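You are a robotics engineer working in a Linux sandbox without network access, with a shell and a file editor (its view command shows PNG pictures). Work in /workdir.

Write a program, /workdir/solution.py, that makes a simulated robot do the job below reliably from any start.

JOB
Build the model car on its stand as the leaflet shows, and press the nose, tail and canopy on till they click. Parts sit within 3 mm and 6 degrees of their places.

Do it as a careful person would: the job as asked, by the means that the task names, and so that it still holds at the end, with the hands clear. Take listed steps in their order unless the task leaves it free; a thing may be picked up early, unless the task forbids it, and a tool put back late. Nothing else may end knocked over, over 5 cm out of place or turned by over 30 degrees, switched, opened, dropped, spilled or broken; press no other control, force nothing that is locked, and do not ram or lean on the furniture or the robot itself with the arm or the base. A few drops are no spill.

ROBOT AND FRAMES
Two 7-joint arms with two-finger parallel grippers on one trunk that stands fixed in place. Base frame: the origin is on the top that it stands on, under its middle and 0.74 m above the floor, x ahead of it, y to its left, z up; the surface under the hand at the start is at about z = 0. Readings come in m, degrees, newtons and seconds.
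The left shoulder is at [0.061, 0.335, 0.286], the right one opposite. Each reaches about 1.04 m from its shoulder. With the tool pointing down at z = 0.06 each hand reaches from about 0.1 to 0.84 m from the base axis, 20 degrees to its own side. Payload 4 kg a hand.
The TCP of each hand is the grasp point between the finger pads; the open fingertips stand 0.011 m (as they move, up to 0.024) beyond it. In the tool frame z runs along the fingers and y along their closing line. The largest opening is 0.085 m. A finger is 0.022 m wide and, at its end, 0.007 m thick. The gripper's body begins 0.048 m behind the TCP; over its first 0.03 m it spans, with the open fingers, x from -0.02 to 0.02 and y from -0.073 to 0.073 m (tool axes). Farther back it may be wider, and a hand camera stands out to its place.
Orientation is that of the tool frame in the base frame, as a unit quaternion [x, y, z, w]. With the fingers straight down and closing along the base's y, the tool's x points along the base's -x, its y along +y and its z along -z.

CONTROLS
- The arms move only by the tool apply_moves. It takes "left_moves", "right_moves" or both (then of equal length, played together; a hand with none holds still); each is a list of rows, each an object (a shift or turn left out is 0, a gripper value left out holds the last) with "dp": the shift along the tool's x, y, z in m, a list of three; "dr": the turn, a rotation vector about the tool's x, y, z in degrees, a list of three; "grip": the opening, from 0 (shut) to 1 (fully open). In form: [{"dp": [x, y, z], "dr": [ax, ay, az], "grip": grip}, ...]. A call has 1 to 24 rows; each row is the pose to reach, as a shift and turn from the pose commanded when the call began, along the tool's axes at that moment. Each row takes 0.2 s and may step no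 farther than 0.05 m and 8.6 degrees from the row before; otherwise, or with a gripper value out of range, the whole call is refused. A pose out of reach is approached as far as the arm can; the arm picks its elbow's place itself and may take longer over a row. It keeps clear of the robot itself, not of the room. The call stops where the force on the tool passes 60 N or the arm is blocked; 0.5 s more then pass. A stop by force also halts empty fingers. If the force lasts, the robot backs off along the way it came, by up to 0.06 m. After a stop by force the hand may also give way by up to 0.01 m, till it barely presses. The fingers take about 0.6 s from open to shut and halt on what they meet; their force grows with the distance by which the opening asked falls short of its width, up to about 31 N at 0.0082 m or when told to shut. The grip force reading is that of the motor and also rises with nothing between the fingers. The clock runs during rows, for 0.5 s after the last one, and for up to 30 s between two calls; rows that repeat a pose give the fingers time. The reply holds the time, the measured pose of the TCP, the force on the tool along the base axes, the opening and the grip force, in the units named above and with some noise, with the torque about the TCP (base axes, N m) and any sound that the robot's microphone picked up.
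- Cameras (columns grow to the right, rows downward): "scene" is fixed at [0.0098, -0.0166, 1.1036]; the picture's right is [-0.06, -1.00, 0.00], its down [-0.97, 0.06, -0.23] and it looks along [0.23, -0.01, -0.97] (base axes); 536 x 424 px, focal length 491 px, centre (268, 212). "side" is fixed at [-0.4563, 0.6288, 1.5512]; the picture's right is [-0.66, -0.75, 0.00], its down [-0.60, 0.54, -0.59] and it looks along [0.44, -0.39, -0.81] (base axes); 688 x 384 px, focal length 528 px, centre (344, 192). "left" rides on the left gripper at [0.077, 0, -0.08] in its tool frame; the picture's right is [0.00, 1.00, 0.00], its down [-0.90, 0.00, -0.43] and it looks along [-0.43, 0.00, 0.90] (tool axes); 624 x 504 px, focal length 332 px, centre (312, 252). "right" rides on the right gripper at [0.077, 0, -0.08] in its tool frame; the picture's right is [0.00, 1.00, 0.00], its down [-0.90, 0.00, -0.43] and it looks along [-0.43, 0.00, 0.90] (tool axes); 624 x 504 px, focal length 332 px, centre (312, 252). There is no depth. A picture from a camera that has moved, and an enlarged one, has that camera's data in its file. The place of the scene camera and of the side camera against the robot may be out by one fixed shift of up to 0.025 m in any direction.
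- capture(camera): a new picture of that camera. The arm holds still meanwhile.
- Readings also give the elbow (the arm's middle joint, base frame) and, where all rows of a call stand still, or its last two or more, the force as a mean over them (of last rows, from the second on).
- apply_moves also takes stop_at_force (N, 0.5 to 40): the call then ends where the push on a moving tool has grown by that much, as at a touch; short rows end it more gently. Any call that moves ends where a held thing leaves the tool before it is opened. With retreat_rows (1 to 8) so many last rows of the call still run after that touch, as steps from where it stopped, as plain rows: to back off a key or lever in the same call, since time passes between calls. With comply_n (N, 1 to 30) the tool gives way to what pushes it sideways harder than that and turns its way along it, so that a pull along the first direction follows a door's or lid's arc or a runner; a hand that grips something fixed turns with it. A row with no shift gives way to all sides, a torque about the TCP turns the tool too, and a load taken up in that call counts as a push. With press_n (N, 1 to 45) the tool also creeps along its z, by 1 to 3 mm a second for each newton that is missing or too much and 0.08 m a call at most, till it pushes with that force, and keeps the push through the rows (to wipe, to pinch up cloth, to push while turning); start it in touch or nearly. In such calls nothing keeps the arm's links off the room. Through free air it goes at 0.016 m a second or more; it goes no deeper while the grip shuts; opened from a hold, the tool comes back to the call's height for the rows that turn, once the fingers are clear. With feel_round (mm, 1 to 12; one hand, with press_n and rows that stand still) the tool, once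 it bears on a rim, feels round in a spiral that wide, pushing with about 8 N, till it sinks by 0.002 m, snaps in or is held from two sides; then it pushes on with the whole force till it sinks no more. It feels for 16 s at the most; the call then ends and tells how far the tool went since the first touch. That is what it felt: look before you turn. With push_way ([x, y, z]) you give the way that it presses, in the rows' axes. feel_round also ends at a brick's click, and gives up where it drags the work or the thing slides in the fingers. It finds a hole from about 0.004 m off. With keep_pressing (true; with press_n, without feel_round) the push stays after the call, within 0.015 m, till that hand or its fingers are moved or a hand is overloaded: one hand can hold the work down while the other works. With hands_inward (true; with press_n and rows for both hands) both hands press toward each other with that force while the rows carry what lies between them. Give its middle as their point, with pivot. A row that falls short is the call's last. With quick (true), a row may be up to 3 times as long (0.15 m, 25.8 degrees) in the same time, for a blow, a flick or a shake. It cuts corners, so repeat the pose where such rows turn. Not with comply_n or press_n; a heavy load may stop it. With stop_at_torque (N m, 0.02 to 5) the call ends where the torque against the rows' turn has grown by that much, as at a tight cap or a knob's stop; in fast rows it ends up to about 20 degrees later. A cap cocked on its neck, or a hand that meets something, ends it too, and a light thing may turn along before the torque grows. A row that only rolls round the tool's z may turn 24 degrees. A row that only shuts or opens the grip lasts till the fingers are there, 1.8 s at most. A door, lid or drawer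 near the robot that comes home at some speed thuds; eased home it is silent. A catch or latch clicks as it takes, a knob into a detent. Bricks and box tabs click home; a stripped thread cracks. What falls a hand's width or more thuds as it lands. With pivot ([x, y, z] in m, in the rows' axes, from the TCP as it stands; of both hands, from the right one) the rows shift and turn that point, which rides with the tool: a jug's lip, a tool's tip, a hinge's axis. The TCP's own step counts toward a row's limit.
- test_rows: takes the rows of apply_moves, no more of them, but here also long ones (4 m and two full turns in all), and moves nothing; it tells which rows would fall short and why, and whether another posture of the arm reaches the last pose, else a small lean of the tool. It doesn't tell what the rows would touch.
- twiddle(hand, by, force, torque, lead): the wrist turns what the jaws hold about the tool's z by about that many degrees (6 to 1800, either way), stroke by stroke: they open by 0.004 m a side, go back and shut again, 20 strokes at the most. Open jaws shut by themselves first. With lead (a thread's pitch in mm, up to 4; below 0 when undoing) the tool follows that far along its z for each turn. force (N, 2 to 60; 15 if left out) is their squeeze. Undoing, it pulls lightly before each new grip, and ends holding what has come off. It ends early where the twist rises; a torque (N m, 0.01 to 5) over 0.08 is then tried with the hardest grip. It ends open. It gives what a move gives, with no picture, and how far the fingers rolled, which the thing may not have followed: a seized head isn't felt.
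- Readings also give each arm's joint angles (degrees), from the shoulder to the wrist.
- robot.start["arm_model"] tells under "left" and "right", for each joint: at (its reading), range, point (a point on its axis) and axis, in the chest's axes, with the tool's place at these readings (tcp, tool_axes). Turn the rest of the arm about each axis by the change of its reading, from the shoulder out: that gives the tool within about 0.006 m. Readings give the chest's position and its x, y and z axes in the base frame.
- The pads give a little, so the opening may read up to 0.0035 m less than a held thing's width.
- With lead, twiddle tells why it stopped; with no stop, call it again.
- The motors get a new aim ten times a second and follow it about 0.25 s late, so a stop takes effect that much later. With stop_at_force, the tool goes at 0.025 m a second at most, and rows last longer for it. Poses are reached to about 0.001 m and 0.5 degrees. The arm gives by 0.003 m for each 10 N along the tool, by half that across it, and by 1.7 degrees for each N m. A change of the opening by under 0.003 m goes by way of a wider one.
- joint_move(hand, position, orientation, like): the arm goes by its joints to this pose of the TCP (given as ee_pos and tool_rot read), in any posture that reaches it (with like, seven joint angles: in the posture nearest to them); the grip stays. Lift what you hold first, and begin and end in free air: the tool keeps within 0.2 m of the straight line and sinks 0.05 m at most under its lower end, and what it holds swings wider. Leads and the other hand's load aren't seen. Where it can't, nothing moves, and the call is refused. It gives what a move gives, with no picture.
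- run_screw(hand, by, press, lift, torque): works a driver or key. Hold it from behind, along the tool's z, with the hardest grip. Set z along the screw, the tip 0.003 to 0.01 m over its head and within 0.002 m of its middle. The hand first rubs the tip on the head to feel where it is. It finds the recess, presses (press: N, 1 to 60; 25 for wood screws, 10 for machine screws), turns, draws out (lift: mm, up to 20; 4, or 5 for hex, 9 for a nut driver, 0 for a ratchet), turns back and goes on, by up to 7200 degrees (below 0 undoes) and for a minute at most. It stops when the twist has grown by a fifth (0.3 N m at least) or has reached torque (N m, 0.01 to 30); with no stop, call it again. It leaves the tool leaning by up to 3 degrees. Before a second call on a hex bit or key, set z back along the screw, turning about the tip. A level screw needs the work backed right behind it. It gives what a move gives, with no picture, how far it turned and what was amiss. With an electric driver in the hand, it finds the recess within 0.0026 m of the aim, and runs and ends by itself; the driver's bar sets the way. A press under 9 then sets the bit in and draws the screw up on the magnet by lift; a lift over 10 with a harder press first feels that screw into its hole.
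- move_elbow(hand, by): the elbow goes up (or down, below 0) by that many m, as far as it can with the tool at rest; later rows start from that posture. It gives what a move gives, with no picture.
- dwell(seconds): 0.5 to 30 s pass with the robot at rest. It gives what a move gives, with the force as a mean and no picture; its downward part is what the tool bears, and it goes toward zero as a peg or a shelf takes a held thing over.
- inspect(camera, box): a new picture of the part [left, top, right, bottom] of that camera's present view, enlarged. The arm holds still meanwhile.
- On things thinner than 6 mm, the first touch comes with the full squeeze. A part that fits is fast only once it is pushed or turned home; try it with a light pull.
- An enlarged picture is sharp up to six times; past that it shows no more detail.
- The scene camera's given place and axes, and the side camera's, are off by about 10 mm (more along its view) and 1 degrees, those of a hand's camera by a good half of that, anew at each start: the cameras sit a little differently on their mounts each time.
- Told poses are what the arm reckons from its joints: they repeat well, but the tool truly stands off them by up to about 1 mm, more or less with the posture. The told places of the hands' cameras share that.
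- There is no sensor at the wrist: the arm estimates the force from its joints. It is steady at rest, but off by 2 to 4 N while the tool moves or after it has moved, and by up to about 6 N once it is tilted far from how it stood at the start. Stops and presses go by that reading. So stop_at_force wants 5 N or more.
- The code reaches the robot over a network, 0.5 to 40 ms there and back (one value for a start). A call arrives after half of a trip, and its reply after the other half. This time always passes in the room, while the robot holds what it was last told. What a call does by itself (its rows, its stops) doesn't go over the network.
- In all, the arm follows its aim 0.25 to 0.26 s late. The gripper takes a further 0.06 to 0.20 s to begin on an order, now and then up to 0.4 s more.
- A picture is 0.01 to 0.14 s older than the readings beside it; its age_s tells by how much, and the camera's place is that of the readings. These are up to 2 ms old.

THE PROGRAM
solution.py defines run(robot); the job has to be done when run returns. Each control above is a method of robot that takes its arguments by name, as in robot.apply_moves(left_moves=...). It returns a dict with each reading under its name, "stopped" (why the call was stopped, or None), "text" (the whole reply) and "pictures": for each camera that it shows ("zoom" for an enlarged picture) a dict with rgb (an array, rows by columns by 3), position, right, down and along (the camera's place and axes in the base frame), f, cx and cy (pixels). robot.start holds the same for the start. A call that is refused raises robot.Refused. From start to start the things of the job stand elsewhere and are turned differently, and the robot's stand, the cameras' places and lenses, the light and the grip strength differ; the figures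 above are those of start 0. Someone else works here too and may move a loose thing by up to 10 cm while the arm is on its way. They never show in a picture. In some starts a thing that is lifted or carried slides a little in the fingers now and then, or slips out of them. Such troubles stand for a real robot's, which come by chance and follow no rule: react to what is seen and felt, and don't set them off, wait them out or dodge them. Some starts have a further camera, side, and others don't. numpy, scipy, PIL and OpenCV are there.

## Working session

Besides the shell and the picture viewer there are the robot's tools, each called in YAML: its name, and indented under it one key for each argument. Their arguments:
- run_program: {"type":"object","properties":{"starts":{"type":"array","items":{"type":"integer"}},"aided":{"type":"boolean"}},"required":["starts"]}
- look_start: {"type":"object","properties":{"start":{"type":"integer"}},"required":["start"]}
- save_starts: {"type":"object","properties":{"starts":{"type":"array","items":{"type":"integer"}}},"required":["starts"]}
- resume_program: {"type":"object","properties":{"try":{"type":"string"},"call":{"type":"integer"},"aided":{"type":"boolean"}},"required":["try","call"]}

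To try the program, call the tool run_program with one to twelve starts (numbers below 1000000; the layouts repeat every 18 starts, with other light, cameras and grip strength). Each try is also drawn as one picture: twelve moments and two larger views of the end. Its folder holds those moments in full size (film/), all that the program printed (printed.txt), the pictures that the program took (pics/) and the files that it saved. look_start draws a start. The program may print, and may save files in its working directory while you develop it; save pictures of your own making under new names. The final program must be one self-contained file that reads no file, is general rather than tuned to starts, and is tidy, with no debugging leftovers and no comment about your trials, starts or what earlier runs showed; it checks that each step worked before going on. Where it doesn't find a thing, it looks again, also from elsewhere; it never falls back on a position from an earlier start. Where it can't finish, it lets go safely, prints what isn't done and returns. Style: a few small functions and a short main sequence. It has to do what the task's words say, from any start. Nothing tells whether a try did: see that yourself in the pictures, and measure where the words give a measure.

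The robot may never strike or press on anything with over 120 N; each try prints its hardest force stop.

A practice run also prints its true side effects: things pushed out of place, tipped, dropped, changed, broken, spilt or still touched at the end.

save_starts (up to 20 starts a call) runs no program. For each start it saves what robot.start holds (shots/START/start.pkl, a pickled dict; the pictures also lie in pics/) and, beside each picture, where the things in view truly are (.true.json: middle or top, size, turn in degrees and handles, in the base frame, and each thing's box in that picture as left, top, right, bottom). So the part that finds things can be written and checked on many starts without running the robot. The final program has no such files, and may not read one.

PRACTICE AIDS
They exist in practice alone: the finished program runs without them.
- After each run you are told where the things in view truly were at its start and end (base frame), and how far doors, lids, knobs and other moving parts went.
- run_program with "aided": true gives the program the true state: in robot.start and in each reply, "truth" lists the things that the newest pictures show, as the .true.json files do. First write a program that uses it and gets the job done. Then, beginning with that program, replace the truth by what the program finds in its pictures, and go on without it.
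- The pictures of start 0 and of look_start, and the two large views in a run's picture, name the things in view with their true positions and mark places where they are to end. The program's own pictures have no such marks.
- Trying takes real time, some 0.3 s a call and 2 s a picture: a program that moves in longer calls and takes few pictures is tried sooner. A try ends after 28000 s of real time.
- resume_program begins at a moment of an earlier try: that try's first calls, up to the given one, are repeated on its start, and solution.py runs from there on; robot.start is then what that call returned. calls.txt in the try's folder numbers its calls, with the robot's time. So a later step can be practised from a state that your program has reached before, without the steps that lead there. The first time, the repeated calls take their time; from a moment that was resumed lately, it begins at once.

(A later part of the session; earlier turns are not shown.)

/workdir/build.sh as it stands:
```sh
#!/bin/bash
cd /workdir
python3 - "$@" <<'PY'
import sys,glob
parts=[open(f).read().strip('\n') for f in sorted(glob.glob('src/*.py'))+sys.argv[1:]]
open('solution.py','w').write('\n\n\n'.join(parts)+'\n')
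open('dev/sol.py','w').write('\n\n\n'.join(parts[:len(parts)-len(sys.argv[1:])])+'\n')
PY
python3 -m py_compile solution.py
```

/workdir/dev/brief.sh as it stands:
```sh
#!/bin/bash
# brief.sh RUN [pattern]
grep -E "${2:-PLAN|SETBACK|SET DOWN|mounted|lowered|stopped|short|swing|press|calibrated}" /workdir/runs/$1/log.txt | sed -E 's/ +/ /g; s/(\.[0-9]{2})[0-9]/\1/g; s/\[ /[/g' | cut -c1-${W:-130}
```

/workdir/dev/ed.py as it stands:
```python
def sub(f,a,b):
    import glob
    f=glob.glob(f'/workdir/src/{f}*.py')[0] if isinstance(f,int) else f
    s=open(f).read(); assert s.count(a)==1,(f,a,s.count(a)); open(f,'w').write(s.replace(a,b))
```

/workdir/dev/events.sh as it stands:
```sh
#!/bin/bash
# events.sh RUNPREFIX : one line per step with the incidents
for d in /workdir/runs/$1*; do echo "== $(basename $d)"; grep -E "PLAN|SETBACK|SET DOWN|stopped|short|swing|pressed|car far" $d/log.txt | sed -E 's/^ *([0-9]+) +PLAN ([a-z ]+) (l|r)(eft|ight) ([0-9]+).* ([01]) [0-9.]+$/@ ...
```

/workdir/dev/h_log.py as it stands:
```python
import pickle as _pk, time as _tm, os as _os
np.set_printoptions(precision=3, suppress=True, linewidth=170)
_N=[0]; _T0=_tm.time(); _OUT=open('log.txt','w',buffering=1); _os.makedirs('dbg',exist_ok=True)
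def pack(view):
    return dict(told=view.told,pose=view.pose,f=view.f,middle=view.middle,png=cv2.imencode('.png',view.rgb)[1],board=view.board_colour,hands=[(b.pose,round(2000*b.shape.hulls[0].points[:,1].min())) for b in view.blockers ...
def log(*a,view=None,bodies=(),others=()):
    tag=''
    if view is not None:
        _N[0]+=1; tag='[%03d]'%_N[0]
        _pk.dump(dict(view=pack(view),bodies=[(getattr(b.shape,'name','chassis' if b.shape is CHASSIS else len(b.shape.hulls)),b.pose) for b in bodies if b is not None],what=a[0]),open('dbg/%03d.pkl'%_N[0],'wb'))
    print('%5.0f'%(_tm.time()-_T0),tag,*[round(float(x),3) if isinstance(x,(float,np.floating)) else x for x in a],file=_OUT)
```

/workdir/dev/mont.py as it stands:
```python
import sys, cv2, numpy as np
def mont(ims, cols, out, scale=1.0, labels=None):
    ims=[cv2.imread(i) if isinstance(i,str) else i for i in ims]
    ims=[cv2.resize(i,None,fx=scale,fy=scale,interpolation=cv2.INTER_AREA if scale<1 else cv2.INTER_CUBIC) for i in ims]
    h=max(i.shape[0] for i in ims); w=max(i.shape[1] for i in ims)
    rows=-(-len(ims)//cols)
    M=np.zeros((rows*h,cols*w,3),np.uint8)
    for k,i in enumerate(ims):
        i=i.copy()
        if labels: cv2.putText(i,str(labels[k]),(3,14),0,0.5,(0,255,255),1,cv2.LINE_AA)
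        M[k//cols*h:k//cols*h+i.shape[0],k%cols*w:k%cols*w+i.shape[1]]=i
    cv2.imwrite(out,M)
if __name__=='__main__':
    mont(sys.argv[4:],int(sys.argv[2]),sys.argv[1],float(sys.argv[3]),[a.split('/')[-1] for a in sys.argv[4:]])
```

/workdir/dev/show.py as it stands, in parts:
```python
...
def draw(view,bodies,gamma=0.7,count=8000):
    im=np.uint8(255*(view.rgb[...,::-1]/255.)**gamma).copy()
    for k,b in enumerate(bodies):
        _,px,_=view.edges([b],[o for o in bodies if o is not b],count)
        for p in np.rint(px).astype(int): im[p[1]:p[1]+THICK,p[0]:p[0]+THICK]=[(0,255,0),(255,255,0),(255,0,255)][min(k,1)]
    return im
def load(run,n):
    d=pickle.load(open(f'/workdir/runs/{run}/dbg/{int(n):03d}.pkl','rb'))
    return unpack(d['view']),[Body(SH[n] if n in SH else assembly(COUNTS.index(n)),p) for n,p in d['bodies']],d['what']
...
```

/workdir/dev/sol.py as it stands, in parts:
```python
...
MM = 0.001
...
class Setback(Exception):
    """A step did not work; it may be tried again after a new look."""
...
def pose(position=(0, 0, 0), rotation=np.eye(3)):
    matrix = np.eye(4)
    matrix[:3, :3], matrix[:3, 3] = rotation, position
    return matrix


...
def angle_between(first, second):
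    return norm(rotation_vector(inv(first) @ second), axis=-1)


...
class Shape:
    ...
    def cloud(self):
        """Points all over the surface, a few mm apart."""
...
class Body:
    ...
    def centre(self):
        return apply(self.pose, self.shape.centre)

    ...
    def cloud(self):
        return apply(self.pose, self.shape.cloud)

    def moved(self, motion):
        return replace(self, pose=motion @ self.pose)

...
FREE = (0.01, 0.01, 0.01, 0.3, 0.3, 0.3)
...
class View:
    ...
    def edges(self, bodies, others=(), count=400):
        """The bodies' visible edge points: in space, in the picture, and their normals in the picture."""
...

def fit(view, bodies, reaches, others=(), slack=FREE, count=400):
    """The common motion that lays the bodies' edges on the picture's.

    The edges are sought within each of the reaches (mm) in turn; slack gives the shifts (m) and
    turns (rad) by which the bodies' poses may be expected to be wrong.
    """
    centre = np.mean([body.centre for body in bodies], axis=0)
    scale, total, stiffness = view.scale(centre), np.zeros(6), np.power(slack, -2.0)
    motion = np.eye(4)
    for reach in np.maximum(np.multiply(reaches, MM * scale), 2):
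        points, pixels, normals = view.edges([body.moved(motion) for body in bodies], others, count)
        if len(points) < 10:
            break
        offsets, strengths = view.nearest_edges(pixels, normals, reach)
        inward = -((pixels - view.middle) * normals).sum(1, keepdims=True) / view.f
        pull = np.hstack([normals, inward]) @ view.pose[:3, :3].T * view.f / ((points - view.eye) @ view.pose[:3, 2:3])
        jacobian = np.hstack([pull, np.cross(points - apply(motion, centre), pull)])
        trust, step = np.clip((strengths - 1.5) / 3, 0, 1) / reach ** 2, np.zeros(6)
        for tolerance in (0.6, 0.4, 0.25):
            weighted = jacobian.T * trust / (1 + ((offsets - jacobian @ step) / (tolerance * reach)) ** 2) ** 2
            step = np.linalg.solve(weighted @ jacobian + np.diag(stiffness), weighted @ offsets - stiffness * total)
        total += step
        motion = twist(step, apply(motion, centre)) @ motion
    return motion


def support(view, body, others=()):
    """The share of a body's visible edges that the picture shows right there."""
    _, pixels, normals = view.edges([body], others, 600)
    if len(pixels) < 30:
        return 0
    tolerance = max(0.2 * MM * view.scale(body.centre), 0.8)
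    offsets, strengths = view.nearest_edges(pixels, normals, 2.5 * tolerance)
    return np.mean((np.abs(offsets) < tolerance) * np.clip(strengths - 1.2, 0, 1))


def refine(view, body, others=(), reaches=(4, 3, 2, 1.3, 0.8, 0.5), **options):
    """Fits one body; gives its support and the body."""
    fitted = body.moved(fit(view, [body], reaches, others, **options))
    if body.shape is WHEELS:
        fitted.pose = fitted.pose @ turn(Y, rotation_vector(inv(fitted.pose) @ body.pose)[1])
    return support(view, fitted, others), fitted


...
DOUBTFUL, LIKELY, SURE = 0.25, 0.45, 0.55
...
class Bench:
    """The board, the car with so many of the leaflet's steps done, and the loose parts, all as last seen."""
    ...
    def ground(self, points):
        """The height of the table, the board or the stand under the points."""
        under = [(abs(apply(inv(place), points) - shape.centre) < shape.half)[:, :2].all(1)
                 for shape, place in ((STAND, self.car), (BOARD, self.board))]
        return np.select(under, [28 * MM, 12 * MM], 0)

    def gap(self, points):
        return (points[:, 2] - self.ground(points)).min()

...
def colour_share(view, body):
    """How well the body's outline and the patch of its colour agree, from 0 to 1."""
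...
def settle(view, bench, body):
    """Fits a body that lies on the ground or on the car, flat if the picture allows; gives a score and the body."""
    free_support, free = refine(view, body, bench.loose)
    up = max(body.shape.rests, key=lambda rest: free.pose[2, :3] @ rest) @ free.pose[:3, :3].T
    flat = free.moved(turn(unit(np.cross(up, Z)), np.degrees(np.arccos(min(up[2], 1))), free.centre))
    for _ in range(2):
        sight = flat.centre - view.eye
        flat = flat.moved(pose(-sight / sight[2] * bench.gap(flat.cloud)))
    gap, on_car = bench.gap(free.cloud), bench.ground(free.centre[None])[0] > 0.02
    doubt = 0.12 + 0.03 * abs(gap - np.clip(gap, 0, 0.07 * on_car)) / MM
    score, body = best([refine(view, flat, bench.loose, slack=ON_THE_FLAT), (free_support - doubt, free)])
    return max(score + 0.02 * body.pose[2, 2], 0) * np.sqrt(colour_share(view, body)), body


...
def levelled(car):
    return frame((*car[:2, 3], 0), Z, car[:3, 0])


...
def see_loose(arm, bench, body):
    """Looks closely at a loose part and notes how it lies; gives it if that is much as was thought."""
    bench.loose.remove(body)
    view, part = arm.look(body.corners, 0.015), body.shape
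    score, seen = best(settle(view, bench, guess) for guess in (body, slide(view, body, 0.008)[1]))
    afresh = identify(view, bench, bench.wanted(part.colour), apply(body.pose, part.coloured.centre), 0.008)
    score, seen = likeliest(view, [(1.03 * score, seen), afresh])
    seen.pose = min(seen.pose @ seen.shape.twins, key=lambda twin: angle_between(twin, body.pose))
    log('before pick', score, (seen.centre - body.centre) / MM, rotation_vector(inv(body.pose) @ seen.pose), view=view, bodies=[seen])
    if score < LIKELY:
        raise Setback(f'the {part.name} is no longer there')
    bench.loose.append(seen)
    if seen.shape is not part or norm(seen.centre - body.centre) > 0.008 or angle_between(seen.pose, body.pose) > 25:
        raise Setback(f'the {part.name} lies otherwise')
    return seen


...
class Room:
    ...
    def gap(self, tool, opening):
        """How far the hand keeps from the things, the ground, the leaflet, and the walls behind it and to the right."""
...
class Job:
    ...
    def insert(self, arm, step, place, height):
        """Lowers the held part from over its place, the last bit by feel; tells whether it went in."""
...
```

run_program:
  starts: [6,7,9,14,15,16]

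```text
start 6: the program ran to its end; ended at 703 s after 397 calls; force stops 0; side effects: none; picture: runs/014_start6/film.png
truly, at the start (base frame, m): wheel set middle [0.393, 0.418, 0.024], turned 61.0 degrees; model seat middle [0.393, -0.028, 0.027], turned 81.0 degrees; side panel middle [0.439, 0.139, 0.03], turned 159.0 degrees; wheel set middle [0.179, 0.218, 0.024], turned 55.0 degrees; model seat middle [0.208, -0.123, 0.027], turned 30.0 degrees; side panel middle [0.493, -0.051, 0.03], turned -80.0 degrees; battery block middle [0.313, 0.426, 0.011], turned 90.0 degrees; cabin floor middle [0.146, 0.06, 0.014], turned -140.0 degrees; dashboard middle [0.437, 0.192, 0.022], turned -94.0 degrees; rear wing middle [0.467, -0.201, 0.021], turned -106.0 degrees; car nose middle [0.144, -0.217, 0.018], turned -87.0 degrees; car tail middle [0.319, -0.213, 0.033], turned -42.0 degrees; canopy middle [0.396, -0.43, 0.021], turned -8.0 degrees; green t-shirt middle [0.626, 0.379, 0.046], its own corners (two of the hem, then the upper outer ends) [[0.725, 0.337, 0.002], [0.693, 0.355, 0.002], [0.723, 0.419, 0.031], [0.722, 0.405, 0.004]], the middle of its top edge [0.568, 0.401, 0.079], 13% lying open; car leaflet middle [0.62, 0.005, 0.133], turned -90.0 degrees; chassis stand middle [0.305, 0.005, 0.04], turned -90.0 degrees
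truly, at the end (base frame, m): wheel set middle [0.305, -0.067, 0.046], turned -90.0 degrees; model seat middle [0.316, 0.019, 0.073], turned -90.0 degrees; side panel middle [0.343, 0.005, 0.058], turned 90.0 degrees; wheel set middle [0.305, 0.078, 0.046], turned 90.0 degrees; model seat middle [0.293, 0.018, 0.073], turned -90.0 degrees; side panel middle [0.267, 0.005, 0.058], turned -90.0 degrees; battery block middle [0.305, 0.005, 0.045], turned -91.0 degrees; cabin floor middle [0.305, 0.005, 0.058], turned -90.0 degrees; dashboard middle [0.305, -0.025, 0.068], turned -89.0 degrees; rear wing middle [0.305, 0.099, 0.084], turned 90.0 degrees; car nose middle [0.305, -0.074, 0.058], turned -90.0 degrees; car tail middle [0.305, 0.084, 0.061], turned -90.0 degrees; canopy middle [0.305, 0.005, 0.083], turned -90.0 degrees; green t-shirt middle [0.626, 0.379, 0.046], its own corners (two of the hem, then the upper outer ends) [[0.725, 0.337, 0.002], [0.693, 0.355, 0.002], [0.723, 0.419, 0.031], [0.722, 0.405, 0.004]], the middle of its top edge [0.568, 0.401, 0.079], 13% lying open; orange t-shirt middle [0.615, -0.352, 0.044], its own corners (two of the hem, then the upper outer ends) [[0.521, -0.36, 0.003], [0.626, -0.333, 0.002], [0.534, -0.481, 0.012], [0.546, -0.292, 0.001]], the middle of its top edge [0.725, -0.384, 0.004], 12% lying open
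The car is built.

start 7: the program ran to its end; ended at 710 s after 412 calls; force stops 0; side effects: none; picture: runs/014_start7/film.png
truly, at the start (base frame, m): wheel set middle [0.48, 0.398, 0.024], turned -12.0 degrees; model seat middle [0.359, 0.219, 0.027], turned 111.0 degrees; side panel middle [0.474, 0.075, 0.03], turned -115.0 degrees; wheel set middle [0.331, 0.305, 0.03], turned -96.0 degrees; model seat middle [0.409, 0.339, 0.027], turned 153.0 degrees; side panel middle [0.434, 0.249, 0.03], turned -109.0 degrees; battery block middle [0.177, 0.061, 0.012], turned -49.0 degrees; cabin floor middle [0.293, 0.438, 0.015], turned 136.0 degrees; dashboard middle [0.134, 0.231, 0.01], turned 172.0 degrees; rear wing middle [0.359, -0.322, 0.021], turned 58.0 degrees; car nose middle [0.375, -0.231, 0.03], turned -104.0 degrees; car tail middle [0.181, -0.09, 0.029], turned -169.0 degrees; canopy middle [0.177, -0.295, 0.024], turned 24.0 degrees; car leaflet middle [0.634, 0.018, 0.133], turned -90.0 degrees; chassis stand middle [0.305, 0.005, 0.04], turned -90.0 degrees; coupe board middle [0.345, 0.005, 0.008], turned -90.0 degrees
truly, at the end (base frame, m): wheel set middle [0.305, -0.067, 0.046], turned 90.0 degrees; model seat middle [0.293, 0.018, 0.073], turned -90.0 degrees; side panel middle [0.343, 0.005, 0.058], turned 90.0 degrees; wheel set middle [0.305, 0.076, 0.046], turned -90.0 degrees; model seat middle [0.316, 0.018, 0.073], turned -90.0 degrees; side panel middle [0.267, 0.005, 0.058], turned -90.0 degrees; battery block middle [0.305, 0.005, 0.045], turned 90.0 degrees; cabin floor middle [0.305, 0.005, 0.058], turned -90.0 degrees; dashboard middle [0.305, -0.025, 0.068], turned -91.0 degrees; rear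 wing middle [0.305, 0.099, 0.084], turned -90.0 degrees; car nose middle [0.305, -0.074, 0.058], turned -90.0 degrees; car tail middle [0.305, 0.084, 0.061], turned -90.0 degrees; canopy middle [0.305, 0.005, 0.083], turned -90.0 degrees; orange t-shirt middle [0.615, -0.352, 0.044], its own corners (two of the hem, then the upper outer ends) [[0.521, -0.36, 0.003], [0.626, -0.333, 0.002], [0.534, -0.481, 0.012], [0.546, -0.292, 0.001]], the middle of its top edge [0.725, -0.384, 0.004], 12% lying open; green t-shirt middle [0.625, 0.379, 0.044], its own corners (two of the hem, then the upper outer ends) [[0.725, 0.337, 0.002], [0.693, 0.355, 0.002], [0.723, 0.42, 0.032], [0.722, 0.405, 0.004]], the middle of its top edge [0.557, 0.4, 0.067], 13% lying open
The car is built.

start 9: the program ran to its end; ended at 688 s after 390 calls; force stops 0; side effects: none; picture: runs/014_start9/film.png
truly, at the start (base frame, m): wheel set middle [0.48, 0.376, 0.024], turned -13.0 degrees; model seat middle [0.398, -0.087, 0.027], turned 34.0 degrees; side panel middle [0.264, 0.304, 0.03], turned 85.0 degrees; wheel set middle [0.144, 0.228, 0.018], turned -120.0 degrees; model seat middle [0.159, 0.149, 0.015], turned 58.0 degrees; side panel middle [0.466, -0.022, 0.03], turned 88.0 degrees; battery block middle [0.328, 0.377, 0.011], turned 93.0 degrees; cabin floor middle [0.181, 0.348, 0.017], turned -24.0 degrees; dashboard middle [0.181, 0.071, 0.018], turned 110.0 degrees; rear wing middle [0.146, -0.248, 0.009], turned 152.0 degrees; car nose middle [0.422, -0.343, 0.03], turned 73.0 degrees; car tail middle [0.409, -0.235, 0.033], turned -168.0 degrees; canopy middle [0.339, -0.47, 0.023], turned 156.0 degrees; car leaflet middle [0.622, -0.056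, 0.133], turned -92.0 degrees; green t-shirt middle [0.626, 0.329, 0.046], its own corners (two of the hem, then the upper outer ends) [[0.725, 0.287, 0.002], [0.693, 0.305, 0.002], [0.723, 0.369, 0.031], [0.722, 0.355, 0.004]], the middle of its top edge [0.568, 0.351, 0.079], 13% lying open; chassis stand middle [0.305, -0.045, 0.04], turned -90.0 degrees
truly, at the end (base frame, m): wheel set middle [0.305, -0.117, 0.046], turned -90.0 degrees; model seat middle [0.317, -0.032, 0.073], turned -90.0 degrees; side panel middle [0.267, -0.045, 0.058], turned -90.0 degrees; wheel set middle [0.305, 0.028, 0.047], turned -90.0 degrees; model seat middle [0.294, -0.032, 0.073], turned -91.0 degrees; side panel middle [0.343, -0.045, 0.058], turned 90.0 degrees; battery block middle [0.305, -0.044, 0.045], turned -90.0 degrees; cabin floor middle [0.305, -0.045, 0.058], turned -90.0 degrees; dashboard middle [0.305, -0.075, 0.068], turned -91.0 degrees; rear wing middle [0.305, 0.049, 0.084], turned 91.0 degrees; car nose middle [0.305, -0.124, 0.058], turned -90.0 degrees; car tail middle [0.305, 0.034, 0.061], turned -89.0 degrees; canopy middle [0.305, -0.045, 0.083], turned -90.0 degrees; green t-shirt middle [0.626, 0.329, 0.046], its own corners (two of the hem, then the upper outer ends) [[0.725, 0.287, 0.002], [0.693, 0.305, 0.002], [0.723, 0.369, 0.031], [0.722, 0.355, 0.004]], the middle of its top edge [0.568, 0.351, 0.079], 13% lying open; orange t-shirt middle [0.615, -0.402, 0.044], its own corners (two of the hem, then the upper outer ends) [[0.521, -0.41, 0.003], [0.626, -0.383, 0.002], [0.534, -0.531, 0.012], [0.546, -0.342, 0.001]], the middle of its top edge [0.725, -0.434, 0.004], 12% lying open
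The car is built.

start 14: the program ran to its end; ended at 664 s after 383 calls; force stops 0; side effects: none; picture: runs/014_start14/film.png
truly, at the start (base frame, m): wheel set middle [0.39, 0.375, 0.024], turned -6.0 degrees; model seat middle [0.465, 0.208, 0.027], turned 16.0 degrees; side panel middle [0.458, 0.051, 0.03], turned 8.0 degrees; wheel set middle [0.151, 0.325, 0.018], turned 155.0 degrees; model seat middle [0.285, 0.295, 0.027], turned 62.0 degrees; side panel middle [0.436, -0.027, 0.03], turned -12.0 degrees; battery block middle [0.456, 0.403, 0.017], turned -9.0 degrees; cabin floor middle [0.289, 0.416, 0.017], turned 55.0 degrees; dashboard middle [0.237, 0.187, 0.022], turned -177.0 degrees; rear wing middle [0.401, -0.347, 0.021], turned -166.0 degrees; car nose middle [0.145, -0.021, 0.018], turned 49.0 degrees; car tail middle [0.437, -0.107, 0.033], turned -98.0 degrees; canopy middle [0.293, -0.297, 0.027], turned -19.0 degrees; chassis stand middle [0.305, 0.005, 0.04], turned -90.0 degrees; coupe board middle [0.345, 0.005, 0.008], turned -90.0 degrees; green t-shirt middle [0.626, 0.379, 0.046], its own corners (two of the hem, then the upper outer ends) [[0.725, 0.337, 0.002], [0.693, 0.355, 0.002], [0.723, 0.419, 0.031], [0.722, 0.405, 0.004]], the middle of its top edge [0.568, 0.401, 0.079], 13% lying open
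truly, at the end (base frame, m): wheel set middle [0.305, -0.067, 0.046], turned -90.0 degrees; model seat middle [0.317, 0.018, 0.073], turned -89.0 degrees; side panel middle [0.267, 0.005, 0.058], turned -90.0 degrees; wheel set middle [0.305, 0.077, 0.046], turned 90.0 degrees; model seat middle [0.294, 0.018, 0.073], turned -90.0 degrees; side panel middle [0.343, 0.005, 0.058], turned 90.0 degrees; battery block middle [0.305, 0.005, 0.045], turned -90.0 degrees; cabin floor middle [0.305, 0.005, 0.058], turned -90.0 degrees; dashboard middle [0.305, -0.025, 0.068], turned -89.0 degrees; rear wing middle [0.305, 0.099, 0.084], turned -90.0 degrees; car nose middle [0.305, -0.074, 0.058], turned -90.0 degrees; car tail middle [0.305, 0.084, 0.061], turned -90.0 degrees; canopy middle [0.305, 0.005, 0.083], turned -90.0 degrees; green t-shirt middle [0.626, 0.379, 0.046], its own corners (two of the hem, then the upper outer ends) [[0.725, 0.337, 0.002], [0.693, 0.355, 0.002], [0.723, 0.419, 0.031], [0.722, 0.405, 0.004]], the middle of its top edge [0.568, 0.401, 0.079], 13% lying open; orange t-shirt middle [0.615, -0.352, 0.044], its own corners (two of the hem, then the upper outer ends) [[0.521, -0.36, 0.003], [0.626, -0.333, 0.002], [0.534, -0.481, 0.012], [0.546, -0.292, 0.001]], the middle of its top edge [0.725, -0.384, 0.004], 12% lying open
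The car is built.

start 15: the program ran to its end; ended at 976 s after 392 calls; force stops 0; side effects: none; picture: runs/014_start15/film.png
truly, at the start (base frame, m): wheel set middle [0.398, 0.422, 0.024], turned -168.0 degrees; model seat middle [0.208, -0.143, 0.027], turned -140.0 degrees; side panel middle [0.449, 0.191, 0.03], turned 110.0 degrees; wheel set middle [0.135, 0.253, 0.018], turned 94.0 degrees; model seat middle [0.388, 0.167, 0.027], turned -90.0 degrees; side panel middle [0.476, -0.029, 0.03], turned -117.0 degrees; battery block middle [0.198, 0.188, 0.017], turned 88.0 degrees; cabin floor middle [0.32, 0.325, 0.02], turned -90.0 degrees; dashboard middle [0.252, 0.375, 0.022], turned 15.0 degrees; rear wing middle [0.491, -0.389, 0.016], turned 180.0 degrees; car nose middle [0.162, -0.034, 0.024], turned -129.0 degrees; car tail middle [0.457, -0.263, 0.033], turned 48.0 degrees; canopy middle [0.263, -0.253, 0.027], turned 88.0 degrees; car leaflet middle [0.627, 0.019, 0.133], turned -90.0 degrees; chassis stand middle [0.305, 0.005, 0.04], turned -90.0 degrees; coupe board middle [0.345, 0.005, 0.008], turned -90.0 degrees
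truly, at the end (base frame, m): wheel set middle [0.306, -0.066, 0.046], turned 90.0 degrees; model seat middle [0.316, 0.019, 0.073], turned -90.0 degrees; side panel middle [0.267, 0.006, 0.058], turned -90.0 degrees; wheel set middle [0.305, 0.078, 0.046], turned 91.0 degrees; model seat middle [0.293, 0.02, 0.073], turned -90.0 degrees; side panel middle [0.343, 0.007, 0.058], turned 90.0 degrees; battery block middle [0.305, 0.007, 0.045], turned -90.0 degrees; cabin floor middle [0.305, 0.006, 0.058], turned -90.0 degrees; dashboard middle [0.305, -0.024, 0.068], turned -89.0 degrees; rear wing middle [0.491, -0.389, 0.016], turned 180.0 degrees; car nose middle [0.162, -0.034, 0.024], turned -129.0 degrees; car tail middle [0.457, -0.263, 0.033], turned 48.0 degrees; canopy middle [0.263, -0.253, 0.027], turned 88.0 degrees; green t-shirt middle [0.626, 0.379, 0.046], its own corners (two of the hem, then the upper outer ends) [[0.725, 0.337, 0.002], [0.693, 0.355, 0.002], [0.723, 0.419, 0.031], [0.722, 0.405, 0.004]], the middle of its top edge [0.568, 0.401, 0.079], 13% lying open; orange t-shirt middle [0.615, -0.352, 0.044], its own corners (two of the hem, then the upper outer ends) [[0.521, -0.36, 0.003], [0.626, -0.333, 0.002], [0.534, -0.481, 0.012], [0.546, -0.292, 0.001]], the middle of its top edge [0.725, -0.384, 0.004], 12% lying open
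Stopped: the nose is no longer there. Not mounted: nose, tail, canopy, rear wing.

start 16: the program ran to its end; ended at 673 s after 396 calls; force stops 0; side effects: none; picture: runs/014_start16/film.png
truly, at the start (base frame, m): wheel set middle [0.453, 0.294, 0.029], turned 36.0 degrees; model seat middle [0.419, -0.068, 0.027], turned 81.0 degrees; side panel middle [0.475, 0.077, 0.03], turned -81.0 degrees; wheel set middle [0.333, 0.278, 0.03], turned 16.0 degrees; model seat middle [0.169, 0.334, 0.015], turned 28.0 degrees; side panel middle [0.404, -0.176, 0.03], turned 168.0 degrees; battery block middle [0.482, 0.195, 0.017], turned 117.0 degrees; cabin floor middle [0.31, 0.396, 0.02], turned 119.0 degrees; dashboard middle [0.155, 0.237, 0.01], turned 73.0 degrees; rear wing middle [0.464, -0.407, 0.016], turned 131.0 degrees; car nose middle [0.24, -0.188, 0.03], turned 32.0 degrees; car tail middle [0.462, -0.308, 0.033], turned -79.0 degrees; canopy middle [0.223, -0.315, 0.027], turned -13.0 degrees; orange t-shirt middle [0.615, -0.352, 0.044], its own corners (two of the hem, then the upper outer ends) [[0.521, -0.36, 0.003], [0.626, -0.333, 0.002], [0.534, -0.481, 0.012], [0.546, -0.292, 0.001]], the middle of its top edge [0.725, -0.384, 0.004], 12% lying open; green t-shirt middle [0.626, 0.379, 0.046], its own corners (two of the hem, then the upper outer ends) [[0.725, 0.337, 0.002], [0.693, 0.355, 0.002], [0.723, 0.419, 0.031], [0.722, 0.405, 0.004]], the middle of its top edge [0.568, 0.401, 0.079], 13% lying open; car leaflet middle [0.628, 0.015, 0.133], turned -89.0 degrees
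truly, at the end (base frame, m): wheel set middle [0.305, -0.067, 0.046], turned -90.0 degrees; model seat middle [0.317, 0.019, 0.073], turned -90.0 degrees; side panel middle [0.343, 0.005, 0.058], turned 90.0 degrees; wheel set middle [0.304, 0.077, 0.046], turned 90.0 degrees; model seat middle [0.294, 0.018, 0.073], turned -90.0 degrees; side panel middle [0.267, 0.005, 0.058], turned -90.0 degrees; battery block middle [0.305, 0.005, 0.045], turned -90.0 degrees; cabin floor middle [0.305, 0.005, 0.058], turned -90.0 degrees; dashboard middle [0.306, -0.024, 0.068], turned -90.0 degrees; rear wing middle [0.305, 0.099, 0.084], turned 90.0 degrees; car nose middle [0.305, -0.074, 0.058], turned -90.0 degrees; car tail middle [0.305, 0.084, 0.061], turned -90.0 degrees; canopy middle [0.305, 0.005, 0.083], turned -90.0 degrees; green t-shirt middle [0.626, 0.379, 0.046], its own corners (two of the hem, then the upper outer ends) [[0.725, 0.337, 0.002], [0.693, 0.355, 0.002], [0.723, 0.419, 0.031], [0.722, 0.405, 0.004]], the middle of its top edge [0.568, 0.401, 0.079], 13% lying open; orange t-shirt middle [0.615, -0.352, 0.044], its own corners (two of the hem, then the upper outer ends) [[0.521, -0.36, 0.003], [0.626, -0.333, 0.002], [0.534, -0.481, 0.012], [0.546, -0.292, 0.001]], the middle of its top edge [0.725, -0.384, 0.004], 12% lying open
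The car is built.
```

```bash
cd /workdir; dev/events.sh 014; W=170 dev/brief.sh 014_start15 "nose|before pick" | tail -50
```

```text
== 014_start14
swing|@202 wheel set l2|@236 wheel set l4|@272 battery block l2|@304 cabin floor l1|@338 seat l2|@372 seat r0|@411 dashboard r0|@446 side panel r1|p-0.7|@499 side panel l1|@544 nose l3|p-2.1|@601 tail r0|p-0.6|@660 canopy r6|[135] car far 0.774 [-0.16 2.735 -0.007] [0. 0. 0.131]|p-0.5|@718 rear wing r1|p-0.4|
== 014_start15
swing|@215 wheel set l1|@249 wheel set l3|@285 battery block r2|the held thing left the t|SETBACK the battery block slipped out of the fingers|@318 battery block r2|@355 cabin floor l2|@388 seat r0|@423 seat l0|@457 dashboard l2|the held thing left the t|SETBACK the dashboard slipped out of the fingers|@479 dashboard r0|@524 side panel l1|@568 side panel l1|@614 nose l3|SETBACK the nose is no longer there|@638 nose l3|SETBACK the nose is no longer there|@668 nose l3|SETBACK the nose is no longer there|@702 nose l3|SETBACK the nose is no longer there|@736 nose l3|SETBACK the nose is no longer there|@769 nose l3|SETBACK the nose is no longer there|@800 nose l3|SETBACK the nose is no longer there|@833 nose l3|SETBACK the nose is no longer there|@865 nose l3|SETBACK the nose is no longer there|@896 nose l3|SETBACK the nose is no longer there|@944 nose l3|SETBACK the nose is no longer there|@983 nose l3|SETBACK the nose is no longer there|@1017 nose l3|SETBACK the nose is no longer there|@1055 nose l3|SETBACK the nose is no longer there|
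== 014_start16
@186 wheel set l1|@216 wheel set l1|@243 battery block l5|@277 cabin floor l2|@314 seat r0|@352 seat r0|@389 dashboard r2|@435 side panel r1|@478 side panel r1|@511 nose r3|p-0.9|@562 tail r0|p-1.6|@615 canopy l1|p-0.8|@670 rear wing r2|SETBACK the rear wing was not caught|@690 rear wing r1|p-1.5|
== 014_start6
@181 wheel set l1|@219 wheel set r1|@255 battery block l2|@299 cabin floor r1|SETBACK the cabin floor is no longer there|@315 cabin floor r4|swing|@351 seat r0|@385 seat l0|touch|@440 dashboard l0|@476 side panel l1|@519 side panel r3|@567 nose l6|p-2.3|@626 tail r0|p-0.6|@679 canopy r1|p-0.7|@728 rear wing r1|p-0.6|
== 014_start7
@172 wheel set l2|@255 wheel set l2|@283 battery block r4|@324 cabin floor l1|@360 seat l0|@391 seat l0|@426 dashboard r1|@466 side panel l1|p-1.5|@522 side panel l1|@556 nose r3|touch|p-0.7|@603 tail l0|p-0.9|@657 canopy l6|[136] car far 0.275 [-19.166 -1.96 -0.002] [ 0. -0. -1.558]|SETBACK the car is not to be seen|down|@707 canopy r1|p-0.4|@756 rear wing r1|p-0.5|
== 014_start9
@187 wheel set l1|@235 wheel set r2|@270 battery block l2|@311 cabin floor r1|@349 seat l2|@386 seat r0|@424 dashboard l2|@468 side panel l1|@510 side panel r1|@559 nose r3|p-1.4|@611 tail r0|touch|p-0.2|@660 canopy r1|p-0.0|@713 rear wing l1|touch|p-0.9|
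 667 [118] found nose 0.57 [0.16 -0.03 0.02] [-0.23 0. 0.97]
 668 PLAN nose left 3.75 0.06 [-0.29 0. -0.95] 0 577.4
 682 [119] before pick 0.37 [-1.48 -4.08 6.71] [-0.03 -13.65 0.25]
 682 SETBACK the nose is no longer there
 701 [121] found nose 0.58 [0.16 -0.03 0.02] [-0.23 -0. 0.97]
 702 PLAN nose left 3.75 0.06 [-0.29 0. -0.95] 0 608.7
 716 [122] before pick 0.38 [-3.86 -1.75 6.53] [-0.01 -13.62 0.26]
 716 SETBACK the nose is no longer there
 735 [124] found nose 0.57 [0.16 -0.03 0.02] [-0.23 -0.00 0.97]
 736 PLAN nose left 3.75 0.06 [-0.29 0. -0.95] 0 641.6
 751 [125] before pick 0.38 [-4.24 -1.61 6.62] [0.03 -13.64 0.28 ]
 751 SETBACK the nose is no longer there
 768 [127] found nose 0.59 [0.16 -0.03 0.02] [-0.23 0. 0.97]
 769 PLAN nose left 3.75 0.06 [-0.29 0. -0.95] 0 674.3
 783 [128] before pick 0.39 [-1.17 -3.99 6.59] [-0.04 -13.62 0.23]
 783 SETBACK the nose is no longer there
 800 [130] found nose 0.56 [0.16 -0.03 0.02] [-0.23 -0. 0.97]
 800 PLAN nose left 3.75 0.06 [-0.29 0. -0.95] 0 705.8
 815 [131] before pick 0.41 [-4.06 -1.60 6.45] [-0.02 -13.63 0.36]
 815 SETBACK the nose is no longer there
 833 [133] found nose 0.56 [0.16 -0.03 0.02] [-0.23 0. 0.97]
 833 PLAN nose left 3.75 0.06 [-0.29 0. -0.95] 0 736.8
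 848 [134] before pick 0.38 [-1.04 -3.98 6.48] [-0.03 -13.62 0.25]
 848 SETBACK the nose is no longer there
 864 [136] found nose 0.58 [0.16 -0.03 0.02] [-0.23 -0. 0.97]
 865 PLAN nose left 3.75 0.06 [-0.29 0. -0.95] 0 767.4
 879 [137] before pick 0.37 [-4.22 -2. 6.51] [-0.01 -13.61 0.38]
 879 SETBACK the nose is no longer there
 895 [139] found nose 0.57 [0.16 -0.03 0.02] [-0.23 -0. 0.97]
 896 PLAN nose left 3.75 0.06 [-0.29 0. -0.95] 0 798.2
 909 [140] before pick 0.38 [-4.38 -1.74 6.38] [-0.01 -13.64 0.23]
 909 SETBACK the nose is no longer there
 924 [142] found nose 0.34 [0.16 -0.03 0.02] [-0. -0. 1.]
 928 [143] survey [0.30 -0.06 0. ] nose
 943 [144] found nose 0.56 [0.16 -0.03 0.02] [-0.23 -0.00 0.97]
 944 PLAN nose left 3.75 0.06 [-0.29 0. -0.95] 0 828.6
 964 [145] before pick 0.40 [-4.52 -1.62 7.01 ] [0.07 -13.64 0.29]
 964 SETBACK the nose is no longer there
 983 [147] found nose 0.58 [0.16 -0.03 0.02] [-0.23 -0.00 0.97]
 983 PLAN nose left 3.75 0.06 [-0.29 0. -0.95] 0 876.0
 998 [148] before pick 0.39 [-0.86 -4.07 6.24] [0.03 -13.62 0.19]
 998 SETBACK the nose is no longer there
 1016 [150] found nose 0.58 [0.16 -0.03 0.02] [-0.23 -0.00 0.97]
 1017 PLAN nose left 3.75 0.06 [-0.29 0. -0.95] 0 908.5
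 1035 [151] before pick 0.40 [-4.08 -1.47 6.57] [-0.00 -13.65 0.31]
 1035 SETBACK the nose is no longer there
 1054 [153] found nose 0.57 [0.16 -0.03 0.02] [-0.23 0. 0.97]
 1055 PLAN nose left 3.75 0.06 [-0.29 0. -0.95] 0 941.8
 1071 [154] before pick 0.4 [-0.97 -4.12 6.37] [-0.02 -13.58 0.21]
 1071 SETBACK the nose is no longer there
```

```bash
cd /workdir && cat dev/show.py; OMP_NUM_THREADS=1 python3 dev/show.py 014_start15 2 0.8 118 119 014_start7:135 014_start7:136
```

```text
import sys,pickle,glob,os
sys.path.insert(0,'/workdir/dev')
from sol import *
import sol
from mont import mont
np.set_printoptions(precision=3, suppress=True, linewidth=170)
THICK=int(os.environ.get("TH",1))
SH={p.name:p for p in (WHEELS,BATTERY,FLOOR,SEAT,DASHBOARD,PANEL,NOSE,TAIL,CANOPY,WING)}; SH['chassis']=CHASSIS; SH['stand']=STAND
COUNTS=list(np.cumsum([1+len(CHASSIS.hulls)]+[len(s.part.hulls) for s in LEAFLET]))
sol.log=lambda *a,**k:None
def unpack(d):
    T=d['told']
    pic=dict(right=T[:3,0],down=T[:3,1],along=T[:3,2],position=T[:3,3],rgb=cv2.imdecode(d['png'],1),f=d['f'],cx=d['middle'][0]+.5,cy=d['middle'][1]+.5)
    return View(pic,(0,0,0),inv(T)@d['pose'],[hand_at(p,o*MM) for p,o in d['hands']],d.get('board'))
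def draw(view,bodies,gamma=0.7,count=8000):
    im=np.uint8(255*(view.rgb[...,::-1]/255.)**gamma).copy()
    for k,b in enumerate(bodies):
        _,px,_=view.edges([b],[o for o in bodies if o is not b],count)
        for p in np.rint(px).astype(int): im[p[1]:p[1]+THICK,p[0]:p[0]+THICK]=[(0,255,0),(255,255,0),(255,0,255)][min(k,1)]
    return im
def load(run,n):
    d=pickle.load(open(f'/workdir/runs/{run}/dbg/{int(n):03d}.pkl','rb'))
    return unpack(d['view']),[Body(SH[n] if n in SH else assembly(COUNTS.index(n)),p) for n,p in d['bodies']],d['what']
if __name__=='__main__':
    run,cols,scale=sys.argv[1],int(sys.argv[2]),float(sys.argv[3])
    ims,labels=[],[]
    for n in sys.argv[4:]:
        r=run
        if ':' in n: r,n=n.split(':')
        raw=n.endswith('r'); n=n.rstrip('r')
        v,b,w=load(r,n); ims.append(draw(v,[] if raw else b)); labels.append(f'{n} {w}')
    mont(ims,cols,'/workdir/v/a.png',scale,labels)
```

View /workdir/v/a.png

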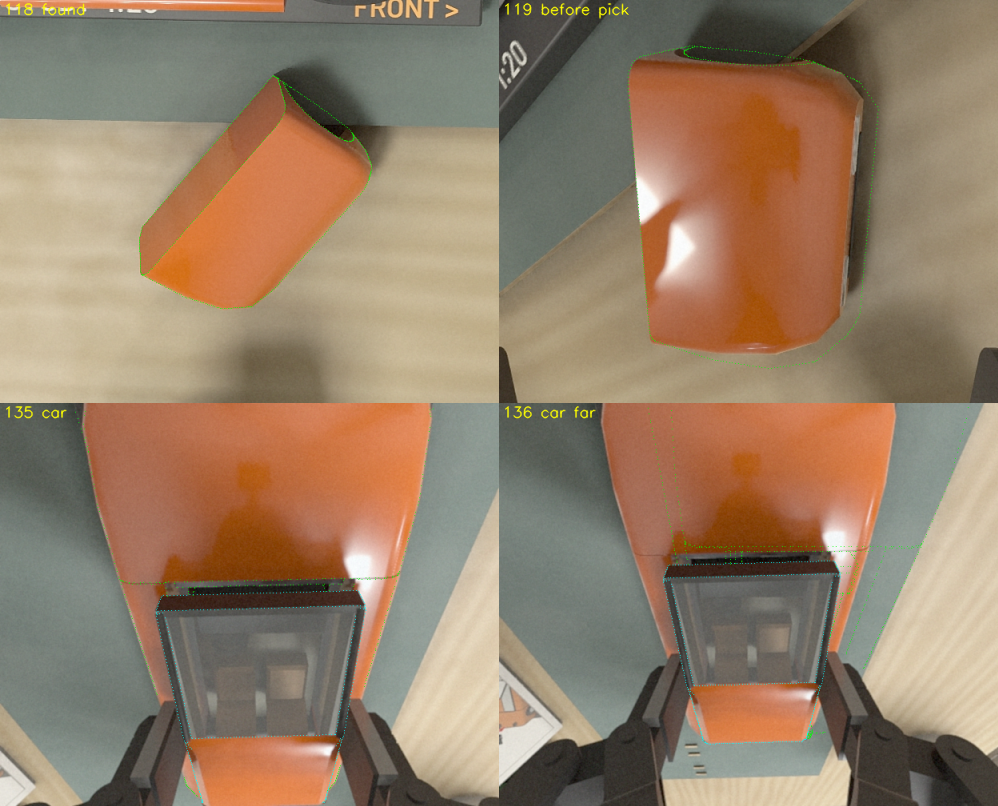

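```bash
cd /workdir && cat > /tmp/t1.py <<'E'
import sys; sys.path.insert(0,'/workdir/dev')
from show import *
R='014_start15'
v0,b0,_=load(R,118); v,b,_=load(R,119)
import glob,pickle
car=[load(R,n) for n in range(100,117)]
car=[c for c in car if c[2]=='car'][-1][1][0].pose
bench=Bench(levelled(car)); bench.done=9
for vv in (v0,v):
    s,free=refine(vv,b0[0]); print(s,(free.centre-b0[0].centre)/MM,free.pose[2,:3],'gap',bench.gap(free.cloud)/MM,colour_share(vv,free),settle(vv,bench,b0[0])[0])
s,free=refine(v,b0[0])
v7,b7,_=load('014_start7',135)
mont([draw(v,[free]),draw(v7,b7)],2,'/workdir/v/a.png',1.3,['a','b'])
E
OMP_NUM_THREADS=1 python3 /tmp/t1.py; grep -E "\[13[3-6]\]" runs/014_start7/log.txt runs/014_start14/log.txt;  for d in runs/01[234]*; do grep "before pick" $d/log.txt | awk '{printf "%s ", $5}'; echo; done
```

```text
0.904298041379908 [-0.031  0.006 -0.069] [-0.236 -0.     0.972] gap -7.258515448660624 0.9373841566604884 0.5673356045247661
0.6863963398739448 [0.713 0.492 0.347] [-0.23  -0.003  0.973] gap -6.96863038826533 0.9174911551752509 0.3638284606455522
runs/014_start7/log.txt:  679 [133] car 0.508 [-0.333  0.043  0.005] [-0.   -0.    0.14]
runs/014_start7/log.txt:  684 [134] held 0.909 [ 0.065 -0.027 -0.046] [ 0.087 -0.067 -0.108]
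runs/014_start7/log.txt:  686 [135] car 0 [ 0.124 -0.134  0.012] [ 0.    -0.    -0.146]
runs/014_start7/log.txt:  693 [136] car far 0.275 [-19.166  -1.96   -0.002] [ 0.    -0.    -1.558]
runs/014_start14/log.txt:  684 [133] held 0.928 [ 0.098 -0.193  0.108] [-0.308 -0.229 -0.139]
runs/014_start14/log.txt:  686 [134] car 0 [-0.159  0.913 -0.011] [ 0.    -0.     0.123]
runs/014_start14/log.txt:  693 [135] car far 0.774 [-0.16   2.735 -0.007] [0.    0.    0.131]
runs/014_start14/log.txt:  703 [136] car 0.634 [-0.238  0.19   0.016] [-0.     0.     0.036]
0.826 0.733 0.825 0.835 0.815 0.917 0.884 0.868 0.724 0.896 0.956 0.518 0.572 0.802 0.96 0.929 1.001 0.802 0.691 0.752 
0.835 0.924 0.86 0.918 1.001 0.985 0.95 0.911 0.865 0.719 0.985 0.944 0.532 0.521 0.848 0.932 0.83 
0.867 0.77 0.787 0.782 0.928 0.936 0.924 0.788 0.969 0.908 0.79 0.872 0.705 0.55 0.405 0.649 0.593 0.905 1.007 
0.829 0.027 0.844 0.785 0.851 0.858 0.93 0.916 0.868 0.915 0.868 0.86 0.757 0.811 0.668 0.686 0.876 0.725 1.008 1.001 1.002 
0.756 0.817 0.68 0.835 0.828 0.975 0.861 0.659 0.926 0.864 0.98 0.934 0.861 0.525 0.78 0.924 0.991 1.008 0.997 
0.819 0.792 0.687 0.876 0.882 0.971 0.974 0.885 0.958 0.857 0.995 0.877 0.974 0.624 0.778 0.704 0.631 0.669 0.669 1.003 
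0.731 0.929 0.943 0.799 1.016 0.932 0.901 0.877 0.999 0.65 0.779 0.712 1.032 
0.721 0.912 0.831 0.844 0.874 0.959 0.93 0.836 0.768 1.019 1.033 0.406 0.388 0.375 0.389 0.384 0.39 0.419 0.386 0.371 0.387 0.409 0.396 0.405 0.4 
0.868 0.882 0.865 0.948 0.95 0.966 0.882 0.897 1.001 0.62 0.802 0.941 0.899 0.889 
0.773 0.799 0.728 0.083 0.859 0.954 0.924 0.86 0.965 0.99 0.658 0.815 0.867 1.024 
0.73 0.809 0.777 0.778 0.935 0.883 0.903 1.018 1.014 0.728 0.573 0.701 0.979 1.009 
0.748 0.923 0.677 0.714 1.013 1.006 0.729 0.997 0.824 0.773 0.891 0.807 1.026 
```

View /workdir/v/a.png

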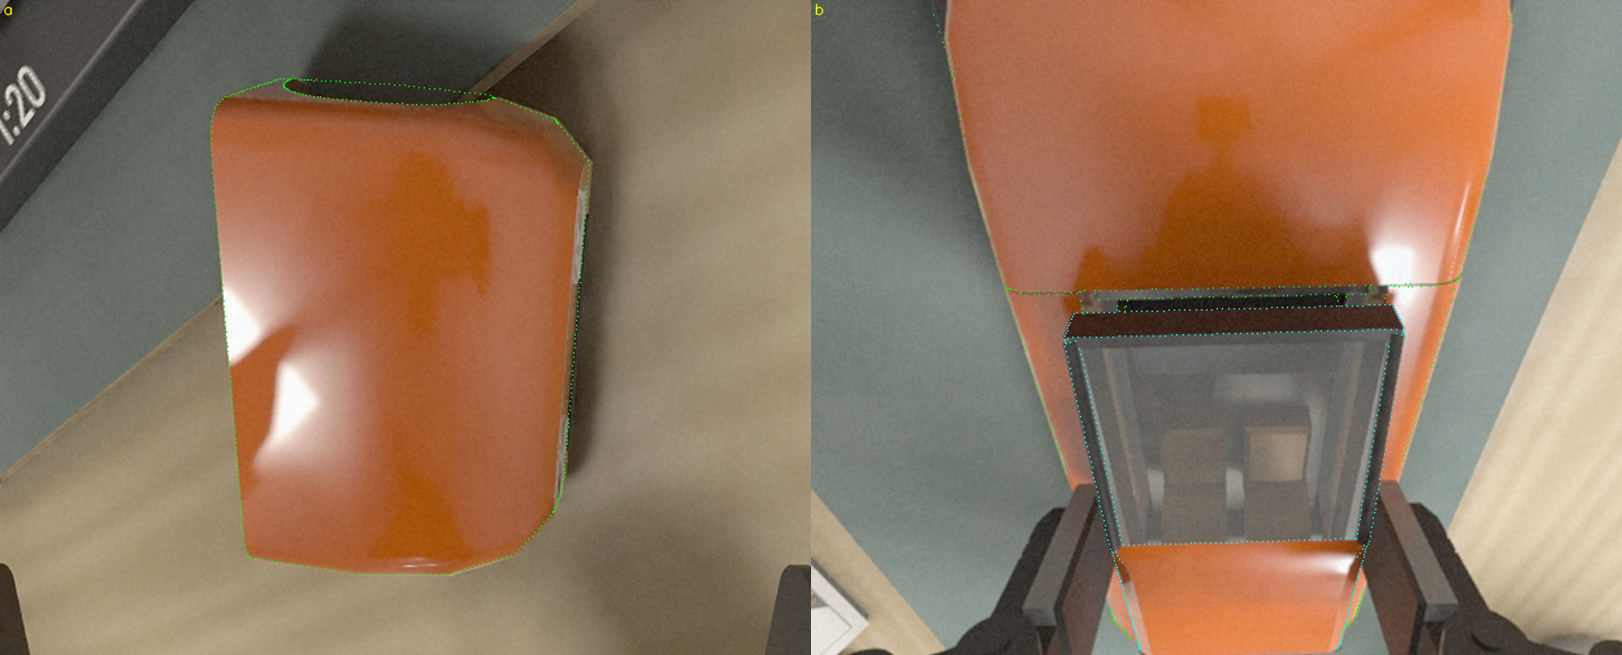

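```bash
cd /workdir && PYTHONPATH=dev python3 - <<'E'
from ed import sub
sub(4,"""    gap, on_car = bench.gap(free.cloud), bench.ground(free.centre[None])[0] > 0.02
    doubt = 0.12 + 0.03 * abs(gap - np.clip(gap, 0, 0.07 * on_car)) / MM
""","""    sunk = bench.ground(free.cloud).min() - free.cloud[:, 2].min()
    afloat = bench.gap(free.cloud) - 0.07 * (bench.ground(free.centre[None])[0] > 0.02)
    doubt = 0.12 + 0.03 * max(sunk, afloat, 0) / MM
""")
sub(3,"""def support(view, body, others=()):
    \"\"\"The share of a body's visible edges that the picture shows right there.\"\"\"
    _, pixels, normals = view.edges([body], others, 600)
""","""def support(view, body, others, count):
    \"\"\"The share of a body's visible edges that the picture shows right there.\"\"\"
    _, pixels, normals = view.edges([body], others, count)
""")
sub(3,"""def refine(view, body, others=(), reaches=(4, 3, 2, 1.3, 0.8, 0.5), **options):
    \"\"\"Fits one body; gives its support and the body.\"\"\"
    fitted = body.moved(fit(view, [body], reaches, others, **options))
""","""def refine(view, body, others=(), reaches=(4, 3, 2, 1.3, 0.8, 0.5), slack=FREE, count=400):
    \"\"\"Fits one body; gives its support and the body.\"\"\"
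    fitted = body.moved(fit(view, [body], reaches, others, slack, count))
""")
sub(3,"    return support(view, fitted, others), fitted","    return support(view, fitted, others, count * 3 // 2), fitted")
sub(3,"def fit(view, bodies, reaches, others=(), slack=FREE, count=400):","def fit(view, bodies, reaches, others, slack, count):")
sub(6,"""    if score < LIKELY:
        raise Setback(f'the {part.name} is no longer there')
    bench.loose.append(seen)
    if seen.shape is not part or norm(seen.centre - body.centre) > 0.008 or angle_between(seen.pose, body.pose) > 25:
""","""    shift, angle = norm(seen.centre - body.centre), angle_between(seen.pose, body.pose)
    if score < (DOUBTFUL if shift < 3 * MM and angle < 5 else LIKELY):
        raise Setback(f'the {part.name} is no longer there')
    bench.loose.append(seen)
    if seen.shape is not part or shift > 8 * MM or angle > 25:
""")
E
grep -n "fit(view\|\.edges(" src/*.py; ./build.sh dev/h_log.py; cat dev/t_carstat.py; grep -h wide runs/014*/log.txt | sed -E 's/ +/ /g' | cut -c1-150 | sort -k4,4g | head -20
```

```text
src/3_vision.py:119:    _, pixels, normals = view.edges([body], others, count)
src/3_vision.py:139:def fit(view, bodies, reaches, others, slack, count):
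src/3_vision.py:149:        points, pixels, normals = view.edges([body.moved(motion) for body in bodies], others, count)
src/3_vision.py:167:    _, pixels, normals = view.edges([body], others, count)
src/3_vision.py:177:    fitted = body.moved(fit(view, [body], reaches, others, slack, count))
src/4_search.py:115:        cells = np.rint(view.edges([body], count=5000)[1] / (1.5 * MM * view.scale(body.centre)))
from show import *
import collections,re
res=collections.defaultdict(list)
for run in sorted(glob.glob('/workdir/runs/'+sys.argv[1])):
    out=collections.defaultdict(list)
    for f in sorted(glob.glob(f'{run}/dbg/*.pkl')):
        d=pickle.load(open(f,'rb'))
        if d['what']!='car': continue
        (c,C),_=d['bodies']; k=COUNTS.index(c)
        out[k].append(f[-7:-4]+':%.1f'%(C[2,3]/MM))
    print(run[-8:],*[' '.join(out[k][:5])+' |' for k in (9,10,11,12)])
```

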